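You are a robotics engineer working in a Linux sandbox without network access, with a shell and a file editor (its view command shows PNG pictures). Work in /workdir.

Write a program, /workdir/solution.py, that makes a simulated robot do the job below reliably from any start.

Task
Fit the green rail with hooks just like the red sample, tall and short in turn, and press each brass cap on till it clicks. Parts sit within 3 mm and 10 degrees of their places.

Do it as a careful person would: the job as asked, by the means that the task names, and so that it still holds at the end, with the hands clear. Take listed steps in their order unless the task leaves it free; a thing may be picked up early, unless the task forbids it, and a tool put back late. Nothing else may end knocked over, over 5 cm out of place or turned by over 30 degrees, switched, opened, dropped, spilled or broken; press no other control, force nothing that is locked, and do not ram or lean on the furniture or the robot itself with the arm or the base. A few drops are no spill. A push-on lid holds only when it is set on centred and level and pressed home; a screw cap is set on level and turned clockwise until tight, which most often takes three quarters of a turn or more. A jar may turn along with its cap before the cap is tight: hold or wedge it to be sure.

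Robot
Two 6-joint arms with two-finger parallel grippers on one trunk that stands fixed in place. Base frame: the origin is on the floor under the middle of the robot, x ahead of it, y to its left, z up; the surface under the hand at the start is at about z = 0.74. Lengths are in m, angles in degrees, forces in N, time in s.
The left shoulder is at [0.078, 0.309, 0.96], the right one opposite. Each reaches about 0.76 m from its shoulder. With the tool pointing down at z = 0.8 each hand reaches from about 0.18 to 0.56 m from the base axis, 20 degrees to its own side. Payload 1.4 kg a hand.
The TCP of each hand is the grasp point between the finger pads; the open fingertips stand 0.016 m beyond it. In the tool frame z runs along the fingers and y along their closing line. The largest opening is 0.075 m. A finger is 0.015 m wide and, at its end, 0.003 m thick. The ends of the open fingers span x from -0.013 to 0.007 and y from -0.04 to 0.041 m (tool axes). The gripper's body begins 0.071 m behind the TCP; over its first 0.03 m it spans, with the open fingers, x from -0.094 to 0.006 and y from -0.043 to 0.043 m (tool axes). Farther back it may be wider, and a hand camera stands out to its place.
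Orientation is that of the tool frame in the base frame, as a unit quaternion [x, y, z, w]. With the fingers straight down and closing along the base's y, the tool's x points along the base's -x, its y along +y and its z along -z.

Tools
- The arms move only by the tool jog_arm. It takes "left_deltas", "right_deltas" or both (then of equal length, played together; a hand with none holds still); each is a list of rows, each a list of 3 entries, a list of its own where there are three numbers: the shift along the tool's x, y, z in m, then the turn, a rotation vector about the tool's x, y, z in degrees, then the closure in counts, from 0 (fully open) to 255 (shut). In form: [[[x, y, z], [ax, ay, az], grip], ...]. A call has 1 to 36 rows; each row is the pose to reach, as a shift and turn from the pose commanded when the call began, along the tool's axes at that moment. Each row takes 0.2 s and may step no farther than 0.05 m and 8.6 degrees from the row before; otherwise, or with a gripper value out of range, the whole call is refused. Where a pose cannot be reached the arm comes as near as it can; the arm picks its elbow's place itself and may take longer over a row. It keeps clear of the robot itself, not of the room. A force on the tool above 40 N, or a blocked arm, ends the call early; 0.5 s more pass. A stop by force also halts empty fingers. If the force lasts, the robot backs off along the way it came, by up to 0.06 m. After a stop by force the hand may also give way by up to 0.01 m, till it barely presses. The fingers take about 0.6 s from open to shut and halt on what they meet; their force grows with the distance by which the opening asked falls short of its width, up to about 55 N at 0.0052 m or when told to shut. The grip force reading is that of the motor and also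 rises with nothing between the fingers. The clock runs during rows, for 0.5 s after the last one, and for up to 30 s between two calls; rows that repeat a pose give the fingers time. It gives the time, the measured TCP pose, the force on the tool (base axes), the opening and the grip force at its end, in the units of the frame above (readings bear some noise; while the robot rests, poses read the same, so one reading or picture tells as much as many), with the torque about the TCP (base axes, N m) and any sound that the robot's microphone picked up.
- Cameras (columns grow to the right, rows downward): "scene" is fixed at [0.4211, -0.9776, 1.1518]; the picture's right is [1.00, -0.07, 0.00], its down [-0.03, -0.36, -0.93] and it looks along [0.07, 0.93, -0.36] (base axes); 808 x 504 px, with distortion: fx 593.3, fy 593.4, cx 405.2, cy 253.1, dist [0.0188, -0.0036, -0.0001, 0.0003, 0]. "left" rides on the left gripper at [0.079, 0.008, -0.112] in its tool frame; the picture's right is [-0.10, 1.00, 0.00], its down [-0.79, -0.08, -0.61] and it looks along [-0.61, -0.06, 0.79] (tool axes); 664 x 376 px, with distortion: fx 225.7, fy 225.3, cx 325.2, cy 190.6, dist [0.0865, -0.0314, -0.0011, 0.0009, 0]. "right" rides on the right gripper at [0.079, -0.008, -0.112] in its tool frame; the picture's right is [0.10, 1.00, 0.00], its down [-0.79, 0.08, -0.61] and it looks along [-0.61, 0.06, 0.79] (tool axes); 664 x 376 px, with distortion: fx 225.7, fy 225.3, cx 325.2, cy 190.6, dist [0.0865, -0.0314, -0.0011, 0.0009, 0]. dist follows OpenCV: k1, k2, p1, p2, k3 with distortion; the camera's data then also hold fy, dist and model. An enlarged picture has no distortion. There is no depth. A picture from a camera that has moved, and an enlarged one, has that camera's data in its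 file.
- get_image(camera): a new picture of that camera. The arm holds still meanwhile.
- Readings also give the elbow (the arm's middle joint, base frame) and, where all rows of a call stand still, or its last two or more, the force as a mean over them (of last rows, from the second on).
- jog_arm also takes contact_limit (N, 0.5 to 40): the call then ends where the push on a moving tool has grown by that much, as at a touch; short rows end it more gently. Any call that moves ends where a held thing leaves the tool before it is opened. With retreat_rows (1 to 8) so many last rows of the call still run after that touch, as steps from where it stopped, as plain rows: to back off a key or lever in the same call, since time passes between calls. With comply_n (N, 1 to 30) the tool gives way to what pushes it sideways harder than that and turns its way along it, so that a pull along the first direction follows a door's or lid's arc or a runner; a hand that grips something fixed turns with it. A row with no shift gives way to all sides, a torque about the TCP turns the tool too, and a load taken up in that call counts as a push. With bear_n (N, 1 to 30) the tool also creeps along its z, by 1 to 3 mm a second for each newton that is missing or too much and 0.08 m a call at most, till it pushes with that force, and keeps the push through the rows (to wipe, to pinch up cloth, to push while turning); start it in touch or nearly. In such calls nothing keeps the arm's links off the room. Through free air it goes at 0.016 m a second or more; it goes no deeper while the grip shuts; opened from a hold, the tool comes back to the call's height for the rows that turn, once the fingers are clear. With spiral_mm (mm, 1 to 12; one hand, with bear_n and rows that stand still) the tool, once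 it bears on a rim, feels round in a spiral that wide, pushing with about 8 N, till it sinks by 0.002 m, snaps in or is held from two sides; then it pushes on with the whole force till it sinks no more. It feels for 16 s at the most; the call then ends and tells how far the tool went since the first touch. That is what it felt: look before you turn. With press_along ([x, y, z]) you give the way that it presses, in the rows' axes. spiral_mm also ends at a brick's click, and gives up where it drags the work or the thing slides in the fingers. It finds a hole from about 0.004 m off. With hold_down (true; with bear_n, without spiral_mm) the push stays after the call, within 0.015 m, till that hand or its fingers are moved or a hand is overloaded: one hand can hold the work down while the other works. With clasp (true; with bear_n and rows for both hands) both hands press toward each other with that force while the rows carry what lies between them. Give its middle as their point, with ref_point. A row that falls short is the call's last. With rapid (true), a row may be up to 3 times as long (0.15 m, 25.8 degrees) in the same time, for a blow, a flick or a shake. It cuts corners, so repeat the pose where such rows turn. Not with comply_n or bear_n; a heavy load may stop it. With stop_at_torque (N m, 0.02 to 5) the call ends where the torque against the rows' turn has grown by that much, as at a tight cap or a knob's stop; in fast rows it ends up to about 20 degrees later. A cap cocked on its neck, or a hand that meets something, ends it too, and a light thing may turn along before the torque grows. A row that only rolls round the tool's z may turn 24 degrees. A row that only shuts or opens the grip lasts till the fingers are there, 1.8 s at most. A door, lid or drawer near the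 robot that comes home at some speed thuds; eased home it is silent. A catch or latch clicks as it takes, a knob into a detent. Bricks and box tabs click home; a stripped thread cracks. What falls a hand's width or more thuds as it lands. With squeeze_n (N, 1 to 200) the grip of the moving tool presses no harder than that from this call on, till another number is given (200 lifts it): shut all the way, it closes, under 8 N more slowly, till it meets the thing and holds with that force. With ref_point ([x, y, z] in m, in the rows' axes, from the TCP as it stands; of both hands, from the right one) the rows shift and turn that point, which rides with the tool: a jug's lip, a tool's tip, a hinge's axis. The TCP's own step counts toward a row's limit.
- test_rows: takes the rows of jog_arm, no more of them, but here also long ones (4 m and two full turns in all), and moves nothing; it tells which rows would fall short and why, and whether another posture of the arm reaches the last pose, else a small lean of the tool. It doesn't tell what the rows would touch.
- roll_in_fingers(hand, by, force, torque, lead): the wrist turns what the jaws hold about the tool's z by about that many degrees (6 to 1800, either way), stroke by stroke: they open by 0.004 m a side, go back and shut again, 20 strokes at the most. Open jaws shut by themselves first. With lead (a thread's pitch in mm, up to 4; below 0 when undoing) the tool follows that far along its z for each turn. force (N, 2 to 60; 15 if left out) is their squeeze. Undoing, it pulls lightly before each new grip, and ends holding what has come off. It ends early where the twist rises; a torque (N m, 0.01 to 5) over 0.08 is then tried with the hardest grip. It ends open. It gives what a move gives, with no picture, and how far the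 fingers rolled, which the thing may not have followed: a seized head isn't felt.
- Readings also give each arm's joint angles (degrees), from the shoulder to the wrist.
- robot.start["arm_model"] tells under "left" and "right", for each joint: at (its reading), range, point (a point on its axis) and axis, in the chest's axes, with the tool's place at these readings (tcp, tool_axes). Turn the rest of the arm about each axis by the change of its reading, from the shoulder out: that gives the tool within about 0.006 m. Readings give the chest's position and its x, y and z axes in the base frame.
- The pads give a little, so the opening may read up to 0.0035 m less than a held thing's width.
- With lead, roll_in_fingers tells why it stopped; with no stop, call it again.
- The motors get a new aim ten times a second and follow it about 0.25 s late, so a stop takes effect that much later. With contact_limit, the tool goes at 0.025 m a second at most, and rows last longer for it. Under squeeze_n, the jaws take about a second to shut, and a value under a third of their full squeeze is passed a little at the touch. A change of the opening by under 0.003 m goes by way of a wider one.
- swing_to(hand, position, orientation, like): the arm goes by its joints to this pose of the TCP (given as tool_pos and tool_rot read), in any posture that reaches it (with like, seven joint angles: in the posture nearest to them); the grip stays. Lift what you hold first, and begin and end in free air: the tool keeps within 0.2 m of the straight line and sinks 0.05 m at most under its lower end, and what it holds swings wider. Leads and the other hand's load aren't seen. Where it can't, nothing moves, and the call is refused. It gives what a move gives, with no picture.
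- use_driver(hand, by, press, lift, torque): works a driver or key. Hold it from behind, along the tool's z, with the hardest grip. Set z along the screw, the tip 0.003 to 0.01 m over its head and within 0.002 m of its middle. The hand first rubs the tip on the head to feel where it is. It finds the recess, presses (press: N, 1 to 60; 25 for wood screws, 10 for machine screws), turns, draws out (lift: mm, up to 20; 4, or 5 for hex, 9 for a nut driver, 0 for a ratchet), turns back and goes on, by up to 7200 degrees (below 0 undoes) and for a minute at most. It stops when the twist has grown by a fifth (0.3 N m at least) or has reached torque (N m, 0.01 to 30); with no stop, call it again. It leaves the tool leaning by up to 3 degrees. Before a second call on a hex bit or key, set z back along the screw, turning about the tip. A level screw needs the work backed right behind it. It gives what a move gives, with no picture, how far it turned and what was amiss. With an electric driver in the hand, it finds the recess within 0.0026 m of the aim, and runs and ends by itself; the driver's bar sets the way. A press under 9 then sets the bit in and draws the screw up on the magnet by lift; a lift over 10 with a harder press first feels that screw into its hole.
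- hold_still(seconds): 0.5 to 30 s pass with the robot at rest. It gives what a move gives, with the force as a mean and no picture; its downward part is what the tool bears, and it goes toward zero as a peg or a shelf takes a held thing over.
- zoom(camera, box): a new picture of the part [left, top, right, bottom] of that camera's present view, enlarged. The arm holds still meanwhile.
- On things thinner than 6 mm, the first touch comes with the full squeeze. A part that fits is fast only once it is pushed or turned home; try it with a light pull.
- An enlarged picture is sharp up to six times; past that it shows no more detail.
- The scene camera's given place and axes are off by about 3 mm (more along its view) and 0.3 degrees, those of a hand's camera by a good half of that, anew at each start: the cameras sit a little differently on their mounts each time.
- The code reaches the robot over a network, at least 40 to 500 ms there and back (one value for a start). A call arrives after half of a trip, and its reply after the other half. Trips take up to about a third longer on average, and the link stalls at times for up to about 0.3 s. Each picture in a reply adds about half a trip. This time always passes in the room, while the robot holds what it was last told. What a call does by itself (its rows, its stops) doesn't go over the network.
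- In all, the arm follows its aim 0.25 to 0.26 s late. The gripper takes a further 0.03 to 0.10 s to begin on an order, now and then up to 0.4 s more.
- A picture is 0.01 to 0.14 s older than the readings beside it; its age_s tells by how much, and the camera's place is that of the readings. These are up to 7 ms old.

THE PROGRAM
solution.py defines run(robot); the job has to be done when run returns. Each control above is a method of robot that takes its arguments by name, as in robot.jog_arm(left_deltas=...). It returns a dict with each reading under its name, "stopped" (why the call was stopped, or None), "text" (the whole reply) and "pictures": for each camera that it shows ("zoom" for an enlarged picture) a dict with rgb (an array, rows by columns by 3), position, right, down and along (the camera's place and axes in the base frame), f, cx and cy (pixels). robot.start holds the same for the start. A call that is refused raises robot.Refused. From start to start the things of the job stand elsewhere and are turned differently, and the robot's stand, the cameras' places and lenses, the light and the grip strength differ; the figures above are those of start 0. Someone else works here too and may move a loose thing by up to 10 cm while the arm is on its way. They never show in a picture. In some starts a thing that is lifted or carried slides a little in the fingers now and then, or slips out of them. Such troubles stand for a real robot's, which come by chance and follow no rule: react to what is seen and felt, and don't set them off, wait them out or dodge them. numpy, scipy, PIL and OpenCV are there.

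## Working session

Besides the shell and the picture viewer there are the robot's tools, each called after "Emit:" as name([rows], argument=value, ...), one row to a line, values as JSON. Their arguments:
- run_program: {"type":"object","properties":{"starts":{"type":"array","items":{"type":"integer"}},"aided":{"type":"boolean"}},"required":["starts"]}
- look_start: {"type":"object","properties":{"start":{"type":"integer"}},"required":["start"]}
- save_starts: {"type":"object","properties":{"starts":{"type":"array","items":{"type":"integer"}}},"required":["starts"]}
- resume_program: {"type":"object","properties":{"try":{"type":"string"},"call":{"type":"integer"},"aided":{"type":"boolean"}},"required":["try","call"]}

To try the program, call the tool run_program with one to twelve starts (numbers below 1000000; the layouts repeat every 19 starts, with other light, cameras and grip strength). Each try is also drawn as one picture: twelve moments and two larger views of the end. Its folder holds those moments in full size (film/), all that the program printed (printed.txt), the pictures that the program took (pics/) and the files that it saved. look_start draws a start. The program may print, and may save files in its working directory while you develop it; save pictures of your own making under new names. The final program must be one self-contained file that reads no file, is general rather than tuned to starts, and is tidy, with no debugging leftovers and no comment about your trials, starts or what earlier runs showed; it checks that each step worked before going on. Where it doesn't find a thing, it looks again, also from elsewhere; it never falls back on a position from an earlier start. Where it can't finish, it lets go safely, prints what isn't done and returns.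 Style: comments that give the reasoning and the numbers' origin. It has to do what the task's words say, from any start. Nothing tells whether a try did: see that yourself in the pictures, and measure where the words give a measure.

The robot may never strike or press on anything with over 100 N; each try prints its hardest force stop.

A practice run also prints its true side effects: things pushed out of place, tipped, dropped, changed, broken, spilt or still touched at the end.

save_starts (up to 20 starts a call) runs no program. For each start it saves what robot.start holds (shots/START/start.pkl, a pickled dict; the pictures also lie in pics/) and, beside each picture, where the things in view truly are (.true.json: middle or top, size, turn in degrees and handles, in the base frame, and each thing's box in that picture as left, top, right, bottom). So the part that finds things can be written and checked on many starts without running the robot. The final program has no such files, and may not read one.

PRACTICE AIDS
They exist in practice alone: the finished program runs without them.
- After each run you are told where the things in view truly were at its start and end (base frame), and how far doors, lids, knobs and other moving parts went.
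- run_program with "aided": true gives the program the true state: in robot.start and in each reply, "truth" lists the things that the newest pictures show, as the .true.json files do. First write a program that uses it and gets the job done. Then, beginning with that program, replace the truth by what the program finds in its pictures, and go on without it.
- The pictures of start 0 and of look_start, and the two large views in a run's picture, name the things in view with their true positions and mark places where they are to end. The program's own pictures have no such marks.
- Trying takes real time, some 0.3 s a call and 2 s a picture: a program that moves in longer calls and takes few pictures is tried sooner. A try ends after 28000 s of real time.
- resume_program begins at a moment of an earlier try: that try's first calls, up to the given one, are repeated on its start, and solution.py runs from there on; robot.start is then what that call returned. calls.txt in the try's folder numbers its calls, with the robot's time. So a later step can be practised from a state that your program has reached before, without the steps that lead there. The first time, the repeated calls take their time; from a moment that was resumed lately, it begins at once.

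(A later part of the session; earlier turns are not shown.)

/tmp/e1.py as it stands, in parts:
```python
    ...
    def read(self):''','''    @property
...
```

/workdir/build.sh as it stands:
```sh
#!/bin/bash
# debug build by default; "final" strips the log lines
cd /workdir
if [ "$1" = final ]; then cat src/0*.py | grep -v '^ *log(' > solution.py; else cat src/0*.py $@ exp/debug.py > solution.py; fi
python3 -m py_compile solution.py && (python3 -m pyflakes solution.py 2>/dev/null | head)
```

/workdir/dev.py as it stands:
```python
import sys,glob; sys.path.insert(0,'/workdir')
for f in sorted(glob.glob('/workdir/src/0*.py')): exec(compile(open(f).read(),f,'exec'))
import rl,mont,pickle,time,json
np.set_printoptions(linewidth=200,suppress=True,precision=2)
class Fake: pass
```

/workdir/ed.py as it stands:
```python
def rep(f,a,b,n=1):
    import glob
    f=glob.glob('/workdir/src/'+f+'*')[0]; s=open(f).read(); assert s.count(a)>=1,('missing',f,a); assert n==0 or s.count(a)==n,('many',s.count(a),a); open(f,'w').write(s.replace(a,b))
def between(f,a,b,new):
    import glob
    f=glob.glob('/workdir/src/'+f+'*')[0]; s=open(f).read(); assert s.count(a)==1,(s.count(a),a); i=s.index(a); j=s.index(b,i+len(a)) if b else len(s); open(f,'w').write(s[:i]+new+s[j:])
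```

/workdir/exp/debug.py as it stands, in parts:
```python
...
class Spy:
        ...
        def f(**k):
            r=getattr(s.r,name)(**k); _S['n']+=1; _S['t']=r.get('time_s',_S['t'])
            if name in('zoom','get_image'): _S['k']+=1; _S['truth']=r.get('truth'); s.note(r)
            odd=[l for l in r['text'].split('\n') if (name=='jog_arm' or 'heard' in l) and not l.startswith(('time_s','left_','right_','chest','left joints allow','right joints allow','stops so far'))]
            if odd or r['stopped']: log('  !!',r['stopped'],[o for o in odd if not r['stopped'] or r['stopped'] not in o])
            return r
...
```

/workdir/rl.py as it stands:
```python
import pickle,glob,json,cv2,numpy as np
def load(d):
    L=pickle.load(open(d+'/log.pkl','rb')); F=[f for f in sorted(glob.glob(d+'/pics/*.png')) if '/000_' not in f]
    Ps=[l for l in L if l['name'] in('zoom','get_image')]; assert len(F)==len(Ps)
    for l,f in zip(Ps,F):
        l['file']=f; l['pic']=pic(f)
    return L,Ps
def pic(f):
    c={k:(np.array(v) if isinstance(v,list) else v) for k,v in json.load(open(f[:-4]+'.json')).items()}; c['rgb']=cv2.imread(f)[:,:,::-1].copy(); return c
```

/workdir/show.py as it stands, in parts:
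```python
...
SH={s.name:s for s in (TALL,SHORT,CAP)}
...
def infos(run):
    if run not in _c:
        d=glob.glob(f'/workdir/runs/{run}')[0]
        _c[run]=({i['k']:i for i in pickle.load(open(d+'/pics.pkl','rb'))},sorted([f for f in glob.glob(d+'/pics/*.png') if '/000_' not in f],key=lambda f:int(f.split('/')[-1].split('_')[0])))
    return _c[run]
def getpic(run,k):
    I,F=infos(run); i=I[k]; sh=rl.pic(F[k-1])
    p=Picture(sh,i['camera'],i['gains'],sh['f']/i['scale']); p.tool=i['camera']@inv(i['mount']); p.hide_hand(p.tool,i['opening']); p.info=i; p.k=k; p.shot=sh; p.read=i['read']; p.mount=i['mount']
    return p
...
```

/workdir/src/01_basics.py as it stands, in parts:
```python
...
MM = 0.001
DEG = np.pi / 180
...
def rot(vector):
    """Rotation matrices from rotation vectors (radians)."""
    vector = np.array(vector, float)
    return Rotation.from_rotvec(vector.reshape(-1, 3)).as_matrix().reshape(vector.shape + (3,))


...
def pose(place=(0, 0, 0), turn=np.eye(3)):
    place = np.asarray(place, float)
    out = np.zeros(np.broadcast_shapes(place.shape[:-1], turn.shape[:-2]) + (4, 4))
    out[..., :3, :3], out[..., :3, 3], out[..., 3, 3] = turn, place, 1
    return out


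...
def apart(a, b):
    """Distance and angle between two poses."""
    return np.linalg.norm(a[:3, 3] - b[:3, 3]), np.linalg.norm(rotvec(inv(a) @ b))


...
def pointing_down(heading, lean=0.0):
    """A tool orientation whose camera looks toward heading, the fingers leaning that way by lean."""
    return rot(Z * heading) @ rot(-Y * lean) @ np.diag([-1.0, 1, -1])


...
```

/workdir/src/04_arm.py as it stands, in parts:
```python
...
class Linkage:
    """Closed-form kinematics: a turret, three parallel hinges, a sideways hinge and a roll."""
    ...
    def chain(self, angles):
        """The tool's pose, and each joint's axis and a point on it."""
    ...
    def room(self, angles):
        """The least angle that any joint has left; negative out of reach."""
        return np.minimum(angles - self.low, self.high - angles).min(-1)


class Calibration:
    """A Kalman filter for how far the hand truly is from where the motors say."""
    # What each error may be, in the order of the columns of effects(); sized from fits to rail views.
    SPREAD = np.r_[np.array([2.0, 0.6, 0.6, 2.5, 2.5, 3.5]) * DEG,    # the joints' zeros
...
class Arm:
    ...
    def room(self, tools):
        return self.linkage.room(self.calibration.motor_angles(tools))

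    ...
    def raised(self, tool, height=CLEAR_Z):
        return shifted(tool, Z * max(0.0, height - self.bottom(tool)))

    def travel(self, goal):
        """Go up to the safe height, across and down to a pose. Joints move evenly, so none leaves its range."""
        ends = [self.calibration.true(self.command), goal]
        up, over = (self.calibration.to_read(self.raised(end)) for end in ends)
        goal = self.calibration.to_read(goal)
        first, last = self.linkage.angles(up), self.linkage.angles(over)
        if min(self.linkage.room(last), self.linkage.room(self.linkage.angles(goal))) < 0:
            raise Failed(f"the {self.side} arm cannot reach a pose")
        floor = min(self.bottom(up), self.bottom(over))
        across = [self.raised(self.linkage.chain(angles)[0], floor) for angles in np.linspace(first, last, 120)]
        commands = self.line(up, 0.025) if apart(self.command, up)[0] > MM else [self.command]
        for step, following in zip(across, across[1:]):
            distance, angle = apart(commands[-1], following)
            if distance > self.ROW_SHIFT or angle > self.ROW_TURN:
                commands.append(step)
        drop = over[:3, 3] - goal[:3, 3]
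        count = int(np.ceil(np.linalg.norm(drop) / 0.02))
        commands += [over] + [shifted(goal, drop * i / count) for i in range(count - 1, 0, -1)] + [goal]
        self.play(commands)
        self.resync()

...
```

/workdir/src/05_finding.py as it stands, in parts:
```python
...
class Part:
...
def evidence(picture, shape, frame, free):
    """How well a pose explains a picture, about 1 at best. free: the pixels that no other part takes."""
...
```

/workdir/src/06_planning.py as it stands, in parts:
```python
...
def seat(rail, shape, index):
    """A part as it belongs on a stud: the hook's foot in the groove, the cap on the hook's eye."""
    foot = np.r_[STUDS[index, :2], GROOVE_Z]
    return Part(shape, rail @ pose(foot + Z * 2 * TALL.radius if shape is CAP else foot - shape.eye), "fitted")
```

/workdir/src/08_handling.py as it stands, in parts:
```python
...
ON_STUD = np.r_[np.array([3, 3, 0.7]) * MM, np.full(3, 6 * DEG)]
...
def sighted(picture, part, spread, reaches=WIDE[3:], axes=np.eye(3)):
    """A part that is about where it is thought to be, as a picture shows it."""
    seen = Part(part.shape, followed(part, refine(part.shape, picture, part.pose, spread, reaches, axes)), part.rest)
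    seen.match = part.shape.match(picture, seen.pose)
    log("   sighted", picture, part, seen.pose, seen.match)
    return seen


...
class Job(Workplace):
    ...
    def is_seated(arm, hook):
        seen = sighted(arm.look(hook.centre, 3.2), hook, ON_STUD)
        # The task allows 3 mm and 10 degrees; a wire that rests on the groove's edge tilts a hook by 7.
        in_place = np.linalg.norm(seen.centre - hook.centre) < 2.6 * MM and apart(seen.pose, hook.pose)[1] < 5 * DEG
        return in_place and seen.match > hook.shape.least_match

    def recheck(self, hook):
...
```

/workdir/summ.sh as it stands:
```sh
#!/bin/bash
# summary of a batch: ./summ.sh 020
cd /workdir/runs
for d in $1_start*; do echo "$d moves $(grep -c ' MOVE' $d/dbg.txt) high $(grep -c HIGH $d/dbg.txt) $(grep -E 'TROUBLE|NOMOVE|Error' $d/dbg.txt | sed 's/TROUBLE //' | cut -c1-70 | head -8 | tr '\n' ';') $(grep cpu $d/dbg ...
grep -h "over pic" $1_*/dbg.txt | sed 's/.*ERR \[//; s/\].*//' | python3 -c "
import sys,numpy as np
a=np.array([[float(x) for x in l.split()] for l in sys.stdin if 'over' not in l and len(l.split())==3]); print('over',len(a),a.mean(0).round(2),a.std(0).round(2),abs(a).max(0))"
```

Emit:
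run_program(starts=[1006,1010,1011,1012,1013,1014,1015,1016,1017,1018], aided=true)

```text
start 1006: the program ran to its end; ended at 1368 s after 718 calls; force stops 0; side effects: none; picture: runs/029_start1006/film.png
truly, at the start (base frame, m): tall wire hook middle [0.357, 0.29, 0.747], turned -70.0 degrees; short wire hook middle [0.394, -0.362, 0.766], turned 92.0 degrees; tall wire hook middle [0.369, -0.32, 0.757], turned 177.0 degrees; short wire hook middle [0.575, 0.31, 0.766], turned 38.0 degrees; tall wire hook middle [0.566, 0.04, 0.777], turned -131.0 degrees; brass dome cap middle [0.566, -0.135, 0.759], turned 175.0 degrees; brass dome cap middle [0.47, 0.3, 0.759], turned 149.0 degrees; brass dome cap middle [0.516, -0.344, 0.759], turned -168.0 degrees; brass dome cap middle [0.646, -0.154, 0.759], turned -177.0 degrees; brass dome cap middle [0.355, -0.299, 0.747], turned -42.0 degrees; green rail middle [0.453, -0.05, 0.763], turned -90.0 degrees
truly, at the end (base frame, m): tall wire hook middle [0.456, 0.118, 0.789], turned -89.0 degrees; short wire hook middle [0.454, -0.133, 0.778], turned -90.0 degrees; tall wire hook middle [0.456, -0.218, 0.789], turned -89.0 degrees; short wire hook middle [0.456, 0.034, 0.778], turned -90.0 degrees; tall wire hook middle [0.456, -0.049, 0.789], turned -90.0 degrees; brass dome cap middle [0.468, -0.049, 0.774], turned -150.0 degrees; brass dome cap middle [0.468, 0.119, 0.774], turned 149.0 degrees; brass dome cap middle [0.468, -0.217, 0.774], turned -169.0 degrees; brass dome cap middle [0.468, 0.035, 0.774], turned -179.0 degrees; brass dome cap middle [0.468, -0.133, 0.774], turned 19.0 degrees
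Trying again: the short hook has slid in the fingers.
Trying again: the cap has been moved.

start 1010: the program ran to its end; ended at 1158 s after 643 calls; force stops 0; side effects: none; picture: runs/029_start1010/film.png
truly, at the start (base frame, m): tall wire hook middle [0.538, -0.004, 0.777], turned -4.0 degrees; short wire hook middle [0.427, -0.386, 0.766], turned -56.0 degrees; tall wire hook middle [0.593, -0.369, 0.777], turned -84.0 degrees; short wire hook middle [0.616, 0.127, 0.766], turned -14.0 degrees; tall wire hook middle [0.6, 0.026, 0.777], turned -2.0 degrees; brass dome cap middle [0.354, 0.12, 0.747], turned -23.0 degrees; brass dome cap middle [0.374, 0.119, 0.749], turned 112.0 degrees; brass dome cap middle [0.516, 0.117, 0.759], turned -48.0 degrees; brass dome cap middle [0.377, -0.242, 0.747], turned 120.0 degrees; brass dome cap middle [0.469, -0.331, 0.759], turned 170.0 degrees; green rail middle [0.453, -0.1, 0.763], turned -90.0 degrees; hook rail job board middle [0.671, -0.1, 0.786], turned -90.0 degrees
truly, at the end (base frame, m): tall wire hook middle [0.454, -0.1, 0.789], turned -91.0 degrees; short wire hook middle [0.454, -0.184, 0.778], turned -90.0 degrees; tall wire hook middle [0.455, -0.267, 0.789], turned -90.0 degrees; short wire hook middle [0.455, -0.017, 0.778], turned -89.0 degrees; tall wire hook middle [0.455, 0.068, 0.789], turned -90.0 degrees; brass dome cap middle [0.467, -0.016, 0.774], turned -101.0 degrees; brass dome cap middle [0.467, -0.1, 0.774], turned -106.0 degrees; brass dome cap middle [0.467, 0.068, 0.774], turned -50.0 degrees; brass dome cap middle [0.467, -0.184, 0.774], turned 121.0 degrees; brass dome cap middle [0.467, -0.268, 0.774], turned -150.0 degrees; green rail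 middle [0.453, -0.1, 0.763], turned -90.0 degrees
Trying again: the left arm fell short of a pose.
Trying again: the left arm fell short of a pose.
Trying again: the left arm fell short of a pose.
Trying again: the left arm fell short of a pose.

start 1011: the program ran to its end; ended at 1115 s after 631 calls; force stops 0; side effects: none; picture: runs/029_start1011/film.png
truly, at the start (base frame, m): tall wire hook middle [0.522, 0.336, 0.777], turned -54.0 degrees; short wire hook middle [0.42, -0.372, 0.766], turned 117.0 degrees; tall wire hook middle [0.378, -0.327, 0.765], turned -120.0 degrees; short wire hook middle [0.601, 0.064, 0.766], turned -117.0 degrees; tall wire hook middle [0.434, 0.292, 0.777], turned 46.0 degrees; brass dome cap middle [0.39, -0.187, 0.752], turned -168.0 degrees; brass dome cap middle [0.563, -0.233, 0.759], turned 157.0 degrees; brass dome cap middle [0.498, -0.288, 0.759], turned 178.0 degrees; brass dome cap middle [0.635, -0.143, 0.759], turned 163.0 degrees; brass dome cap middle [0.599, 0.016, 0.759], turned 49.0 degrees; green rail middle [0.453, -0.05, 0.763], turned -90.0 degrees; hook rail job board middle [0.671, -0.05, 0.786], turned -90.0 degrees
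truly, at the end (base frame, m): tall wire hook middle [0.455, 0.119, 0.789], turned -90.0 degrees; short wire hook middle [0.454, -0.133, 0.778], turned -90.0 degrees; tall wire hook middle [0.455, -0.217, 0.789], turned -91.0 degrees; short wire hook middle [0.456, 0.034, 0.778], turned -89.0 degrees; tall wire hook middle [0.454, -0.05, 0.789], turned -90.0 degrees; brass dome cap middle [0.467, -0.05, 0.774], turned 72.0 degrees; brass dome cap middle [0.467, -0.134, 0.774], turned 157.0 degrees; brass dome cap middle [0.467, -0.218, 0.774], turned 48.0 degrees; brass dome cap middle [0.467, 0.034, 0.774], turned 134.0 degrees; brass dome cap middle [0.468, 0.118, 0.774], turned 85.0 degrees

start 1012: the program ran to its end; ended at 1163 s after 666 calls; force stops 0; side effects: none; picture: runs/029_start1012/film.png
truly, at the start (base frame, m): tall wire hook middle [0.624, 0.051, 0.777], turned 80.0 degrees; short wire hook middle [0.465, -0.345, 0.766], turned -132.0 degrees; tall wire hook middle [0.536, -0.29, 0.777], turned -48.0 degrees; short wire hook middle [0.635, -0.03, 0.766], turned 89.0 degrees; tall wire hook middle [0.504, 0.284, 0.777], turned 104.0 degrees; brass dome cap middle [0.375, 0.154, 0.747], turned 86.0 degrees; brass dome cap middle [0.371, -0.087, 0.747], turned -20.0 degrees; brass dome cap middle [0.639, -0.226, 0.759], turned 3.0 degrees; brass dome cap middle [0.541, 0.08, 0.759], turned -161.0 degrees; brass dome cap middle [0.595, -0.304, 0.759], turned -166.0 degrees; green rail middle [0.453, -0.05, 0.763], turned -90.0 degrees; hook rail job board middle [0.671, -0.05, 0.786], turned -90.0 degrees
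truly, at the end (base frame, m): tall wire hook middle [0.455, -0.051, 0.789], turned -91.0 degrees; short wire hook middle [0.455, -0.134, 0.778], turned -89.0 degrees; tall wire hook middle [0.456, -0.218, 0.789], turned -91.0 degrees; short wire hook middle [0.454, 0.033, 0.778], turned -88.0 degrees; tall wire hook middle [0.455, 0.118, 0.789], turned -90.0 degrees; brass dome cap middle [0.468, 0.034, 0.774], turned 46.0 degrees; brass dome cap middle [0.468, -0.05, 0.774], turned 41.0 degrees; brass dome cap middle [0.468, -0.134, 0.774], turned 3.0 degrees; brass dome cap middle [0.468, 0.118, 0.774], turned -143.0 degrees; brass dome cap middle [0.468, -0.218, 0.774], turned -165.0 degrees
Trying again: the tall hook has been moved.

start 1013: the program ran to its end; ended at 1303 s after 632 calls; force stops 0; side effects: none; picture: runs/029_start1013/film.png
truly, at the start (base frame, m): tall wire hook middle [0.599, 0.133, 0.777], turned 163.0 degrees; short wire hook middle [0.575, -0.148, 0.766], turned 103.0 degrees; tall wire hook middle [0.464, -0.239, 0.777], turned 28.0 degrees; short wire hook middle [0.483, 0.287, 0.766], turned -74.0 degrees; tall wire hook middle [0.536, 0.097, 0.777], turned -21.0 degrees; brass dome cap middle [0.638, 0.065, 0.759], turned 132.0 degrees; brass dome cap middle [0.367, -0.034, 0.747], turned 97.0 degrees; brass dome cap middle [0.608, 0.228, 0.759], turned 174.0 degrees; brass dome cap middle [0.505, -0.309, 0.759], turned -69.0 degrees; brass dome cap middle [0.588, 0.015, 0.759], turned 125.0 degrees; green rail middle [0.453, 0.0, 0.763], turned -90.0 degrees; hook rail job board middle [0.671, 0.0, 0.786], turned -90.0 degrees
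truly, at the end (base frame, m): tall wire hook middle [0.456, 0.167, 0.789], turned -90.0 degrees; short wire hook middle [0.455, -0.085, 0.778], turned -90.0 degrees; tall wire hook middle [0.454, -0.168, 0.789], turned -91.0 degrees; short wire hook middle [0.456, 0.084, 0.778], turned -89.0 degrees; tall wire hook middle [0.455, -0.001, 0.789], turned -91.0 degrees; brass dome cap middle [0.468, 0.083, 0.774], turned 146.0 degrees; brass dome cap middle [0.468, -0.085, 0.774], turned -23.0 degrees; brass dome cap middle [0.468, 0.167, 0.774], turned -174.0 degrees; brass dome cap middle [0.468, -0.169, 0.774], turned -72.0 degrees; brass dome cap middle [0.468, -0.001, 0.774], turned 143.0 degrees

start 1014: the program ran to its end; ended at 1085 s after 623 calls; force stops 0; side effects: none; picture: runs/029_start1014/film.png
truly, at the start (base frame, m): tall wire hook middle [0.573, 0.103, 0.777], turned -99.0 degrees; short wire hook middle [0.503, -0.263, 0.766], turned 161.0 degrees; tall wire hook middle [0.498, -0.177, 0.777], turned 103.0 degrees; short wire hook middle [0.43, 0.364, 0.766], turned 115.0 degrees; tall wire hook middle [0.514, 0.216, 0.777], turned -55.0 degrees; brass dome cap middle [0.615, 0.156, 0.759], turned 149.0 degrees; brass dome cap middle [0.385, 0.029, 0.747], turned -139.0 degrees; brass dome cap middle [0.583, 0.262, 0.759], turned -80.0 degrees; brass dome cap middle [0.588, -0.277, 0.759], turned 115.0 degrees; brass dome cap middle [0.618, -0.015, 0.759], turned 63.0 degrees; green rail middle [0.453, 0.05, 0.763], turned -90.0 degrees
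truly, at the end (base frame, m): tall wire hook middle [0.456, 0.05, 0.789], turned -90.0 degrees; short wire hook middle [0.455, -0.034, 0.778], turned -90.0 degrees; tall wire hook middle [0.455, -0.119, 0.789], turned -89.0 degrees; short wire hook middle [0.455, 0.134, 0.778], turned -88.0 degrees; tall wire hook middle [0.454, 0.218, 0.789], turned -90.0 degrees; brass dome cap middle [0.467, 0.134, 0.774], turned 145.0 degrees; brass dome cap middle [0.467, 0.05, 0.774], turned -141.0 degrees; brass dome cap middle [0.467, 0.218, 0.774], turned -134.0 degrees; brass dome cap middle [0.467, -0.118, 0.774], turned 116.0 degrees; brass dome cap middle [0.467, -0.034, 0.774], turned 29.0 degrees

start 1015: the program ran to its end; ended at 1225 s after 708 calls; force stops 0; side effects: none; picture: runs/029_start1015/film.png
truly, at the start (base frame, m): tall wire hook middle [0.494, 0.293, 0.777], turned -177.0 degrees; short wire hook middle [0.541, -0.373, 0.766], turned 35.0 degrees; tall wire hook middle [0.358, -0.332, 0.765], turned 42.0 degrees; short wire hook middle [0.638, -0.055, 0.766], turned -10.0 degrees; tall wire hook middle [0.491, 0.197, 0.777], turned 85.0 degrees; brass dome cap middle [0.412, 0.267, 0.759], turned -45.0 degrees; brass dome cap middle [0.608, 0.325, 0.759], turned -114.0 degrees; brass dome cap middle [0.519, -0.138, 0.759], turned 58.0 degrees; brass dome cap middle [0.387, 0.003, 0.747], turned -43.0 degrees; brass dome cap middle [0.483, -0.277, 0.759], turned -164.0 degrees; green rail middle [0.453, -0.05, 0.763], turned -90.0 degrees
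truly, at the end (base frame, m): tall wire hook middle [0.455, 0.118, 0.789], turned -90.0 degrees; short wire hook middle [0.455, -0.135, 0.778], turned -91.0 degrees; tall wire hook middle [0.455, -0.219, 0.789], turned -90.0 degrees; short wire hook middle [0.456, 0.034, 0.778], turned -91.0 degrees; tall wire hook middle [0.455, -0.051, 0.789], turned -91.0 degrees; brass dome cap middle [0.468, 0.118, 0.774], turned -55.0 degrees; brass dome cap middle [0.468, 0.034, 0.774], turned -95.0 degrees; brass dome cap middle [0.468, -0.134, 0.774], turned -13.0 degrees; brass dome cap middle [0.468, -0.05, 0.774], turned -41.0 degrees; brass dome cap middle [0.468, -0.218, 0.774], turned -115.0 degrees
Trying again: the short hook has slid in the fingers.
Trying again: stopped in row 15 (left hand): the held thing left the tool; the commanded pose is now the measured one.

start 1016: the program ran to its end; ended at 1113 s after 613 calls; force stops 0; side effects: none; picture: runs/029_start1016/film.png
truly, at the start (base frame, m): tall wire hook middle [0.345, -0.111, 0.747], turned 3.0 degrees; short wire hook middle [0.358, -0.199, 0.754], turned -40.0 degrees; tall wire hook middle [0.52, -0.222, 0.777], turned 107.0 degrees; short wire hook middle [0.407, 0.227, 0.766], turned -180.0 degrees; tall wire hook middle [0.446, 0.223, 0.777], turned -40.0 degrees; brass dome cap middle [0.636, 0.058, 0.759], turned -48.0 degrees; brass dome cap middle [0.512, -0.315, 0.759], turned -97.0 degrees; brass dome cap middle [0.555, -0.351, 0.759], turned -34.0 degrees; brass dome cap middle [0.575, 0.171, 0.759], turned 85.0 degrees; brass dome cap middle [0.588, -0.054, 0.759], turned 1.0 degrees
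truly, at the end (base frame, m): tall wire hook middle [0.455, -0.049, 0.789], turned -90.0 degrees; short wire hook middle [0.456, -0.133, 0.778], turned -92.0 degrees; tall wire hook middle [0.455, -0.217, 0.789], turned -90.0 degrees; short wire hook middle [0.455, 0.035, 0.778], turned -89.0 degrees; tall wire hook middle [0.456, 0.118, 0.789], turned -90.0 degrees; brass dome cap middle [0.468, 0.118, 0.774], turned 14.0 degrees; brass dome cap middle [0.468, -0.134, 0.774], turned -78.0 degrees; brass dome cap middle [0.468, -0.218, 0.774], turned -34.0 degrees; brass dome cap middle [0.468, 0.034, 0.774], turned 90.0 degrees; brass dome cap middle [0.468, -0.05, 0.774], turned -18.0 degrees
Trying again: the cap has been moved.

start 1017: the program ran to its end; ended at 1248 s after 647 calls; force stops 0; side effects: none; picture: runs/029_start1017/film.png
truly, at the start (base frame, m): tall wire hook middle [0.375, 0.231, 0.765], turned -89.0 degrees; short wire hook middle [0.641, -0.082, 0.766], turned -13.0 degrees; tall wire hook middle [0.497, -0.355, 0.777], turned 72.0 degrees; short wire hook middle [0.613, 0.282, 0.766], turned -2.0 degrees; tall wire hook middle [0.549, 0.357, 0.777], turned -136.0 degrees; brass dome cap middle [0.51, 0.303, 0.759], turned -104.0 degrees; brass dome cap middle [0.448, 0.256, 0.759], turned -75.0 degrees; brass dome cap middle [0.636, 0.013, 0.759], turned 152.0 degrees; brass dome cap middle [0.367, -0.063, 0.747], turned 77.0 degrees; brass dome cap middle [0.592, -0.112, 0.759], turned 22.0 degrees
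truly, at the end (base frame, m): tall wire hook middle [0.455, 0.118, 0.789], turned -91.0 degrees; short wire hook middle [0.455, -0.135, 0.778], turned -91.0 degrees; tall wire hook middle [0.455, -0.218, 0.789], turned -90.0 degrees; short wire hook middle [0.456, 0.035, 0.778], turned -89.0 degrees; tall wire hook middle [0.455, -0.051, 0.789], turned -89.0 degrees; brass dome cap middle [0.467, 0.118, 0.774], turned -127.0 degrees; brass dome cap middle [0.467, 0.034, 0.774], turned -136.0 degrees; brass dome cap middle [0.467, -0.05, 0.774], turned 18.0 degrees; brass dome cap middle [0.467, -0.134, 0.774], turned 45.0 degrees; brass dome cap middle [0.468, -0.218, 0.774], turned 13.0 degrees
Trying again: the cap has been moved.

start 1018: the program ran to its end; ended at 1162 s after 690 calls; force stops 0; side effects: none; picture: runs/029_start1018/film.png
truly, at the start (base frame, m): tall wire hook middle [0.504, 0.334, 0.777], turned -79.0 degrees; short wire hook middle [0.639, -0.325, 0.766], turned 104.0 degrees; tall wire hook middle [0.475, -0.299, 0.777], turned -100.0 degrees; short wire hook middle [0.427, 0.27, 0.754], turned 34.0 degrees; tall wire hook middle [0.515, 0.386, 0.777], turned 45.0 degrees; brass dome cap middle [0.647, 0.337, 0.759], turned -145.0 degrees; brass dome cap middle [0.573, 0.143, 0.759], turned 28.0 degrees; brass dome cap middle [0.584, -0.239, 0.759], turned -118.0 degrees; brass dome cap middle [0.415, -0.183, 0.747], turned -108.0 degrees; brass dome cap middle [0.416, -0.007, 0.747], turned 35.0 degrees
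truly, at the end (base frame, m): tall wire hook middle [0.505, -0.001, 0.789], turned -90.0 degrees; short wire hook middle [0.506, -0.085, 0.778], turned -90.0 degrees; tall wire hook middle [0.505, -0.169, 0.789], turned -91.0 degrees; short wire hook middle [0.505, 0.084, 0.778], turned -90.0 degrees; tall wire hook middle [0.505, 0.168, 0.789], turned -91.0 degrees; brass dome cap middle [0.518, 0.168, 0.774], turned -147.0 degrees; brass dome cap middle [0.518, 0.084, 0.774], turned 26.0 degrees; brass dome cap middle [0.518, -0.084, 0.774], turned -118.0 degrees; brass dome cap middle [0.518, -0.168, 0.774], turned -100.0 degrees; brass dome cap middle [0.518, 0.0, 0.774], turned 15.0 degrees
Trying again: the tall hook is not seated.
Trying again: the cap has been moved.
```

```bash
cd /workdir && cp final_a.py solution.py; ./summ.sh 029; grep -v "lower\|touch" runs/029_start1010/dbg.txt | grep -B6 -A3 TROUBLE | cut -c1-420 | head -60; echo; grep -B22 -A14 "TROUBLE the tall" runs/029_start1018/dbg.txt | cut -c1-200
```

```text
029_start1006 moves 16 high 0 [384 834s] the short hook has slid in the fingers;[593 1185s] the cap has been moved; cpu 102 MB 371
029_start1010 moves 13 high 0 [493 938s] the left arm fell short of a pose;[495 941s] the left arm fell short of a pose;[497 944s] the left arm fell short of a pose;[499 948s] the left arm fell short of a pose; cpu 56 MB 255
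029_start1011 moves 13 high 0  cpu 61 MB 256
029_start1012 moves 15 high 0 [244 531s] the tall hook has been moved; cpu 60 MB 267
029_start1013 moves 13 high 0  cpu 62 MB 257
029_start1014 moves 13 high 0  cpu 68 MB 260
029_start1015 moves 16 high 0 [406 793s] the short hook has slid in the fingers;[475 910s] stopped in row 15 (left hand): the held thing left the tool; cpu 69 MB 254
029_start1016 moves 14 high 0 [529 992s] the cap has been moved; cpu 65 MB 373
029_start1017 moves 15 high 0 [402 853s] the cap has been moved; cpu 56 MB 252
029_start1018 moves 15 high 0 [333 663s] the tall hook is not seated;[479 892s] the cap has been moved; cpu 58 MB 263
over 101 [-0.02 -0.11  0.01] [0.86 0.74 0.71] [2.3 2.  4.4]
[482 916s] sighted pic103 held [-1.4 -2.8 -2.9] [2. -0.4 0.5] 0.85 ERR [-0. 0.5 2.4] tilt 85/87
[482 916s] firm
[484 922s] sighted pic104 held [-0. -1.4 -3. ] [-0.2 0. -0. ] 0.76 ERR [-0.5 0.8 2.3] tilt 85/84
[486 924s] sighted pic105 held [-0.1 1.8 -0.4] [0.1 -0. 0. ] 0.77 ERR [-0.3 -1. 1.7] tilt 85/84
[491 931s] shut 20.8 22.0 miss [0. -0.1 -0.3]
[493 938s] !! None ['left hand out of reach, approached as far as the arm can: row 23 (row 23: joint 4 at its end (1 is at the shoulder); short by 0.004 m and 1.0 degrees)']
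[493 938s] TROUBLE the left arm fell short of a pose
[495 941s] !! None ['left hand out of reach, approached as far as the arm can: row 6 (row 6: joint 4 at its end (1 is at the shoulder); short by 0.004 m and 1.0 degrees)']
[495 941s] TROUBLE the left arm fell short of a pose
[497 944s] !! None ['left hand out of reach, approached as far as the arm can: row 6 (row 6: joint 4 at its end (1 is at the shoulder); short by 0.003 m and 1.0 degrees)']
[497 944s] TROUBLE the left arm fell short of a pose
[499 948s] !! None ['left hand out of reach, approached as far as the arm can: row 6 (row 6: joint 4 at its end (1 is at the shoulder); short by 0.004 m and 1.0 degrees)']
[499 948s] TROUBLE the left arm fell short of a pose
[503 963s] sighted pic106 held [0.3 0.3 0.1] [0.2 -0.1 -0. ] 0.89 ERR [0.1 -0.8 -1. ] tilt 0/0
[503 963s] sighted pic106 held [0.3 0.3 0.1] [1. -1.6 -0. ] 0.90 ERR [0.1 -0.8 -1. ] tilt 0/2
[503 963s] firm

[286 580s] lower 745.0 1.5 3.9
[290 586s] pic69 1.2s 8 | tall upright [401 329 756] 0.73
[292 591s] pic70 1.3s 8 | tall upright [401 329 756] 0.94
[292 591s] MOVE 2 left tall hook upright [493.6 320.7 768.4] w 14 lean 18 -> fitted [496.2 -11.3 780.3]
[294 596s] pic71 0.2s 8 | tall upright [494 322 768] 0.99
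[297 602s] sighted pic72 upright [-0.7 0.4 0.8] [-0. 0.1 -0.2] 1.00 ERR [2.2 -1.5 -1.2] tilt 0/0 yaw -1
[304 611s] shut 14.0 14.2 miss [-0.2 -0. 0.5]
[308 620s] sighted pic74 held [-0.3 0.1 -0.4] [-0.2 0.1 -0.6] 0.98 ERR [0.9 -0.3 -0.8] tilt 0/0 yaw -0
[308 620s] sighted pic74 held [-1.3 0.1 0.2] [-0.2 -0.2 -0.6] 0.98 ERR [2. -0.3 -1.4] tilt 0/0 yaw -0
[308 620s] firm
[312 625s] over pic75 [0.2 -0.2 -0.6] ERR [0.9 0.5 -1. ] tilt 1/0 yaw -1
[314 627s] lower 777.6 0.0 0.0
[315 628s] lower 775.9 -0.5 -1.1
[316 629s] lower 775.5 0.3 -0.3
[317 630s] lower 774.3 0.3 -0.7
[318 630s] lower 772.4 -0.4 -1.1
[319 631s] lower 771.8 0.2 -0.4
[320 632s] lower 771.0 0.6 0.5
[324 637s] sighted pic76 fitted [-3.1 0.4 -0.1] [2.1 -2.6 -2.5] 0.73 ERR [-2. 0.3 4.4] tilt 16/3 yaw 4
[329 656s] sighted pic77 fitted [-0.9 -0.1 -0.1] [3.8 4.1 2.8] 0.79 ERR [-5.2 0.3 5.3] tilt 16/6 yaw -2
[331 659s] sighted pic78 fitted [-1.3 1.2 0.1] [5.5 -1.8 6.6] 0.65 ERR [-3.9 -1.3 4.3] tilt 16/6 yaw -5
[333 663s] sighted pic79 fitted [-1.6 -0. 0.6] [-0.6 -15.7 1.2] 1.00 ERR [-1.2 -0.2 2.1] tilt 16/16 yaw -0
[333 663s] TROUBLE the tall hook is not seated
[339 672s] pic80 0.9s 8 | cap upright [415 -17 747] 0.93 ; tall leaning [493 -10 783] 0.98
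[341 678s] pic81 1.0s 8 | tall leaning [494 -12 783] 0.96
[343 682s] pic82 1.1s 8 | cap upright [415 -17 747] 0.96 ; tall leaning [493 -10 783] 1.00
[343 682s] MOVE 2 left tall hook leaning [492.7 -10.2 783.3] w 14 lean 34 -> fitted [496.2 -11.3 780.3]
[347 697s] pic83 1.0s 8 | tall leaning [494 -11 783] 0.97
[350 704s] sighted pic84 leaning [-0.5 -0.4 0.1] [-0. 0. 0.] 0.95 ERR [0.4 -0.3 -0.5] tilt 16/16 yaw -0
[359 715s] shut 13.8 14.2 miss [0. -0.4 -0.1]
[363 722s] sighted pic86 held [-0.2 0.3 -0.2] [-0.1 0.3 -0.5] 0.99 ERR [-0. -0.7 -0. ] tilt 1/0 yaw 0
[363 722s] sighted pic86 held [-1.2 0.3 0.3] [-0.1 0.1 -0.4] 0.98 ERR [1. -0.7 -0.6] tilt 1/1 yaw 0
[363 722s] firm
[366 726s] over pic87 [-0.3 -0.1 0. ] ERR [-0.7 -0.9 0.2] tilt 1/0 yaw -0
[368 728s] lower 775.3 0.4 -0.6
[369 729s] lower 773.2 -0.5 0.8
[370 730s] lower 771.7 -0.8 -0.2
```

```bash
cd /workdir && export OMP_NUM_THREADS=1 && python3 show.py 029_start1018 3 640 75 76 77 78 79 88; grep -h "fitted \[" runs/02[0-9]_*/dbg.txt | grep sighted | python3 -c "
import sys,re,numpy as np
R=[]
for l in sys.stdin:
    m=re.search(r'fitted \[(.*?)\] \[(.*?)\] ([\d.]+) ERR \[(.*?)\] tilt (\d+)',l)
    if m: R.append([np.linalg.norm([float(x) for x in m[1].split()]),np.linalg.norm([float(x) for x in m[2].split()]),float(m[3]),int(m[5])])
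R=np.array(R); g=R[R[:,3]<4]; print(len(R),len(g),np.percentile(g[:,0],[50,90,99]),np.percentile(g[:,1],[50,90,99]),np.percentile(g[:,2],[1,5,10,25,50])); print(R[R[:,3]>=4].round(2))"
```

```text
437 431 [1.14017543 1.81659021 2.40747624] [1.06301458 2.19317122 3.22209096] [0.633 0.66  0.77  0.88  0.96 ]
[[ 0.4   2.66  0.76 20.  ]
 [ 1.42  1.84  0.6  20.  ]
 [ 3.13  4.17  0.73 16.  ]
 [ 0.91  6.25  0.79 16.  ]
 [ 1.77  8.78  0.65 16.  ]
 [ 1.71 15.76  1.   16.  ]]
```

View /workdir/pics/m.png

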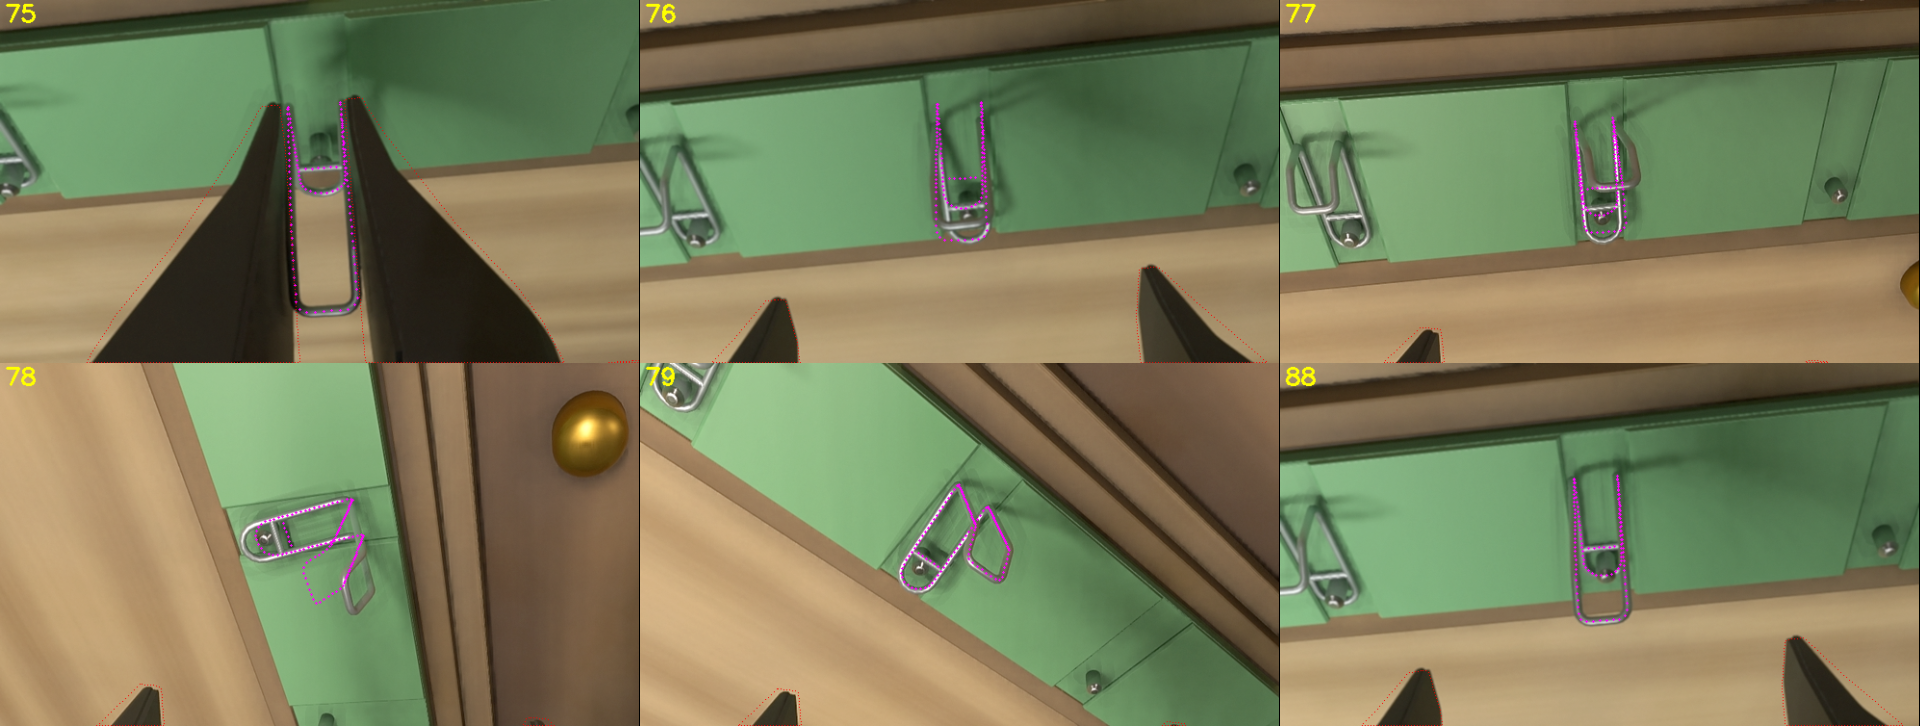

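```bash
cd /workdir && export OMP_NUM_THREADS=1 && grep -E "sighted.*fitted .*tilt ([4-9]|[1-9][0-9]+)/" runs/0[12][0-9]_*/dbg.txt | cut -c1-150; cat > seattest.py <<'E'
exec(open('/workdir/regress.py').read().split("def one")[0])
def log(*a): pass
def one(a):
    run,k,tilt=a; cv2.setNumThreads(1); p=getpic(run,k); n,f,r=p.info['prior']; hook=Part(SH[n],f,r); row=[]
    for dx,t in ((0,0),(3,17),(-3,14)):
        s=sighted(p,Part(hook.shape,f@pose(X*dx*MM,rot(-Y*t*DEG)),r),ON_STUD)
        row+=[s.match,np.linalg.norm(s.centre-hook.centre)*1000,apart(s.pose,f)[1]/DEG,evidence(p,s.shape,s.pose,True)]
    return (run,k,tilt,*row)
if __name__=='__main__':
    jobs=[]
    for r in sorted(glob.glob('runs/02*/pics.pkl')+glob.glob('runs/016*/pics.pkl')):
        r=r.split('/')[-2]
        for l in open(f'runs/{r}/dbg.txt'):
            m=re.search(r'sighted pic(\d+) fitted .* tilt (\d+)',l)
            if m and infos(r)[0][int(m[1])]['prior'][2]=='fitted' and rl.pic(infos(r)[1][int(m[1])-1])['f']>600: jobs.append((r,int(m[1]),int(m[2])))
    R=Pool(2).map(one,jobs,8); pickle.dump(R,open('exp/seat.pkl','wb')); print(len(R))
    for r in R:
        if r[2]>=4 or (r[7]>r[3]-0.02 and r[9]>5) or (r[11]>r[3]-0.02 and r[13]>5): print(r[:3],np.round(r[3:],2))
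    g=np.array([r[3:] for r in R if r[2]<4]); print(np.percentile(g[:,0],[1,5,10,25,50]))
E
timeout 550 python3 seattest.py | cut -c1-170 | head -60
```

```text
runs/016_start35/dbg.txt:[512 746s] sighted pic109 fitted [0.2 -0.4 -0. ] [0.1 0.1 0. ] 0.04 ERR [-45.7 0.2 -7.3] tilt 98/0 yaw -0
runs/016_start35/dbg.txt:[534 769s] sighted pic113 fitted [-1.6 -0.9 -0. ] [-4.5 0.3 -0.8] 0.30 ERR [-50. 0. -10.2] tilt 103/4 yaw 2
runs/016_start35/dbg.txt:[536 772s] sighted pic114 fitted [0.2 0.1 -0. ] [-0.3 3.2 -3.3] 0.09 ERR [-52.2 0. -9.9] tilt 103/3 yaw 4
runs/016_start35/dbg.txt:[538 774s] sighted pic115 fitted [0.7 1.1 0.1] [1.6 5. -1.8] 0.30 ERR [-53. -0.9 -9.6] tilt 103/5 yaw 3
runs/024_start44/dbg.txt:[362 684s] sighted pic79 fitted [0. -0.4 -0. ] [0.5 1.4 -2.2] 0.76 ERR [-4.8 -0.3 5.9] tilt 20/1 yaw 2
runs/024_start44/dbg.txt:[511 912s] sighted pic104 fitted [0.5 -1.3 0.3] [-0.7 0. -1.7] 0.60 ERR [-5. 0.4 5.4] tilt 20/1 yaw 1
runs/029_start1018/dbg.txt:[324 637s] sighted pic76 fitted [-3.1 0.4 -0.1] [2.1 -2.6 -2.5] 0.73 ERR [-2. 0.3 4.4] tilt 16/3 yaw 4
runs/029_start1018/dbg.txt:[329 656s] sighted pic77 fitted [-0.9 -0.1 -0.1] [3.8 4.1 2.8] 0.79 ERR [-5.2 0.3 5.3] tilt 16/6 yaw -2
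runs/029_start1018/dbg.txt:[331 659s] sighted pic78 fitted [-1.3 1.2 0.1] [5.5 -1.8 6.6] 0.65 ERR [-3.9 -1.3 4.3] tilt 16/6 yaw -5
runs/029_start1018/dbg.txt:[333 663s] sighted pic79 fitted [-1.6 -0. 0.6] [-0.6 -15.7 1.2] 1.00 ERR [-1.2 -0.2 2.1] tilt 16/16 yaw -0
274
('016_start35', 113, 103) [ 0.3   1.85  4.54 -0.31  0.12  2.26 19.84 -0.51  0.48  8.86 11.97 -0.25]
('016_start35', 114, 103) [ 0.09  0.22  4.62 -0.79  0.04  2.37 18.99 -0.74  0.37  9.08 17.99 -0.36]
('016_start35', 115, 103) [ 0.3   1.32  5.56 -0.42  0.22  4.09 18.6  -0.46  0.46  8.57  9.79 -0.23]
('020_start21', 85, 0) [ 0.93  0.52  0.98  0.92  0.92  2.27 14.84  0.67  0.72  8.84 11.86  0.44]
('024_start44', 79, 20) [ 0.76  0.38  2.63  0.48  0.95  2.54 20.02  0.84  0.61  8.15  9.98  0.43]
('029_start1018', 76, 16) [ 0.73  3.11  4.21  0.54  0.93  3.15 19.37  0.72  0.75  6.2  15.4   0.51]
('029_start1018', 77, 16) [ 0.79  0.96  6.22  0.49  0.97  3.92 16.47  1.04  0.97  3.86 16.41  1.04]
('029_start1018', 78, 16) [ 0.65  1.78  8.72  0.35  1.    4.71 16.72  1.21  1.    4.62 16.69  1.21]
('029_start1018', 79, 16) [ 1.    1.67 15.75  1.14  1.    3.79 16.26  1.17  1.    3.68 16.13  1.17]
[0.85 0.89 0.91 0.95 0.98]
```

```bash
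cd /workdir && grep -A32 "pic104 fitted" runs/024_start44/dbg.txt | cut -c1-130 | head -36
```

```text
[511 912s] sighted pic104 fitted [0.5 -1.3 0.3] [-0.7 0. -1.7] 0.60 ERR [-5. 0.4 5.4] tilt 20/1 yaw 1
[516 918s] over pic106 [0.1 0.4 -0.6] ERR [-0.4 0.7 0.3] tilt 1/0
[518 920s] lower 779.1 -0.4 -0.9
[519 921s] lower 778.2 0.2 -1.5
[520 921s] lower 776.8 0.4 -1.9
[521 922s] lower 775.4 0.5 -1.5
[522 923s] lower 774.3 0.9 0.2
[523 924s] lower 772.6 0.7 -1.5
[524 925s] lower 771.6 1.2 -2.2
[525 926s] lower 771.2 2.3 0.7
[526 926s] lower 770.8 3.4 4.0
[527 927s] lower 770.2 1.4 2.0
[528 928s] !! None ['heard: snap']
[528 928s] lower 768.7 1.9 5.4
[529 929s] lower 768.3 1.6 0.8
[535 936s] MOVE 8 left cap upright [627.7 60.2 759.1] w 22 lean 36 -> fitted [456.1 79.3 773.4]
[537 947s] pic107 0.1s 2 | cap upright [628 63 759] 0.98
[540 952s] sighted pic108 upright [-0.2 -0.9 -0.4] [0.7 0.8 -0. ] 0.93 ERR [-1.7 0.1 0.4] tilt 0/1
[546 959s] shut 20.5 22.0 miss [-0.2 -0. -0.6]
[551 971s] sighted pic110 held [0.6 -0. 0.2] [0.3 1. 0. ] 0.59 ERR [-1.6 1.3 0.3] tilt 1/1
[551 971s] sighted pic110 held [2.3 -0.5 -0.7] [1. 2.1 0. ] 0.72 ERR [-3.3 1.8 1.1] tilt 1/3
[551 971s] firm
[551 971s] sighted pic109 fitted [0. -0.9 1.5] [0.1 0.1 1.1] 0.87 ERR [0.4 0.8 -1.9] tilt 0/0 yaw -0
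[556 976s] over pic111 [-0.3 -0.1 -0.2] ERR [-1.2 -0.1 0.8] tilt 1/0
[558 979s] lower 778.6 -0.2 0.4
[559 980s] lower 776.8 -0.5 0.6
[560 980s] lower 776.5 0.7 0.7
[561 981s] lower 775.0 0.7 0.1
[562 982s] lower 773.3 0.5 -0.2
[563 983s] lower 772.2 0.9 0.3
[564 984s] lower 770.9 1.2 3.2
[565 985s] lower 770.4 1.5 2.8
[566 986s] lower 769.8 2.9 6.2
```

```bash
cd /workdir && export OMP_NUM_THREADS=1 && PYTHONPATH=. python3 - <<'E'
from ed import *
rep('08','''        return in_place and seen.match > hook.shape.least_match
''','''        # A hook that hangs on the stud's tip can still fit the seated pose by 0.8.
        return in_place and seen.match > 0.85
''')
rep('04','''        return np.minimum(angles - self.low, self.high - angles).min(-1)
''','''        return np.minimum(angles - self.low, self.high - angles).min(-1)

    def within_range(self, tool):
        """The pose itself or, if that takes a joint to its end, one close to it."""
        return self.chain(np.clip(self.angles(tool), self.low + 0.5 * DEG, self.high - 0.5 * DEG))[0]
''')
rep('04','''        across = [self.raised(self.linkage.chain(angles)[0], floor) for angles in np.linspace(first, last, 120)]
''','''        across = [self.linkage.within_range(self.raised(self.linkage.chain(angles)[0], floor))
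                  for angles in np.linspace(first, last, 120)]
''')
rep('04','''Joints move evenly, so none leaves its range."""''','''On the way across the joints move evenly."""''')
E
python3 - <<'E'
exec(open('/workdir/dev.py').read())
for f in sorted(glob.glob('/workdir/shots/*/start.pkl'))[:6]:
  st=pickle.load(open(f,'rb'))
  for side in ('left','right'):
    L=Linkage(st,side); r=np.random.default_rng(0); e=[]
    for _ in range(2000):
        T=pose([r.uniform(.25,.6),r.uniform(-.4,.4),r.uniform(.8,1.0)],rot(r.normal(0,.5,3))@pointing_down(r.uniform(-2,2)))
        if L.room(L.angles(T))>DEG: e.append(apart(T,L.within_range(T)))
    print(len(e),np.max(e,0)*[1000,1/DEG],end=' | ')
print(L.low/DEG,L.high/DEG)
E
./build.sh
```

```text
637 [0. 0.] | 634 [0. 0.] | 637 [0. 0.] | 634 [0. 0.] | 637 [0. 0.] | 634 [0. 0.] | 637 [0. 0.] | 633 [0. 0.] | 637 [0. 0.] | 634 [0. 0.] | 637 [0. 0.] | 634 [0. 0.] | [-148.    -88.01   14.    -74.23  -88.   -118.  ] [173.   117.99 161.24 101.77  88.   118.  ]
```

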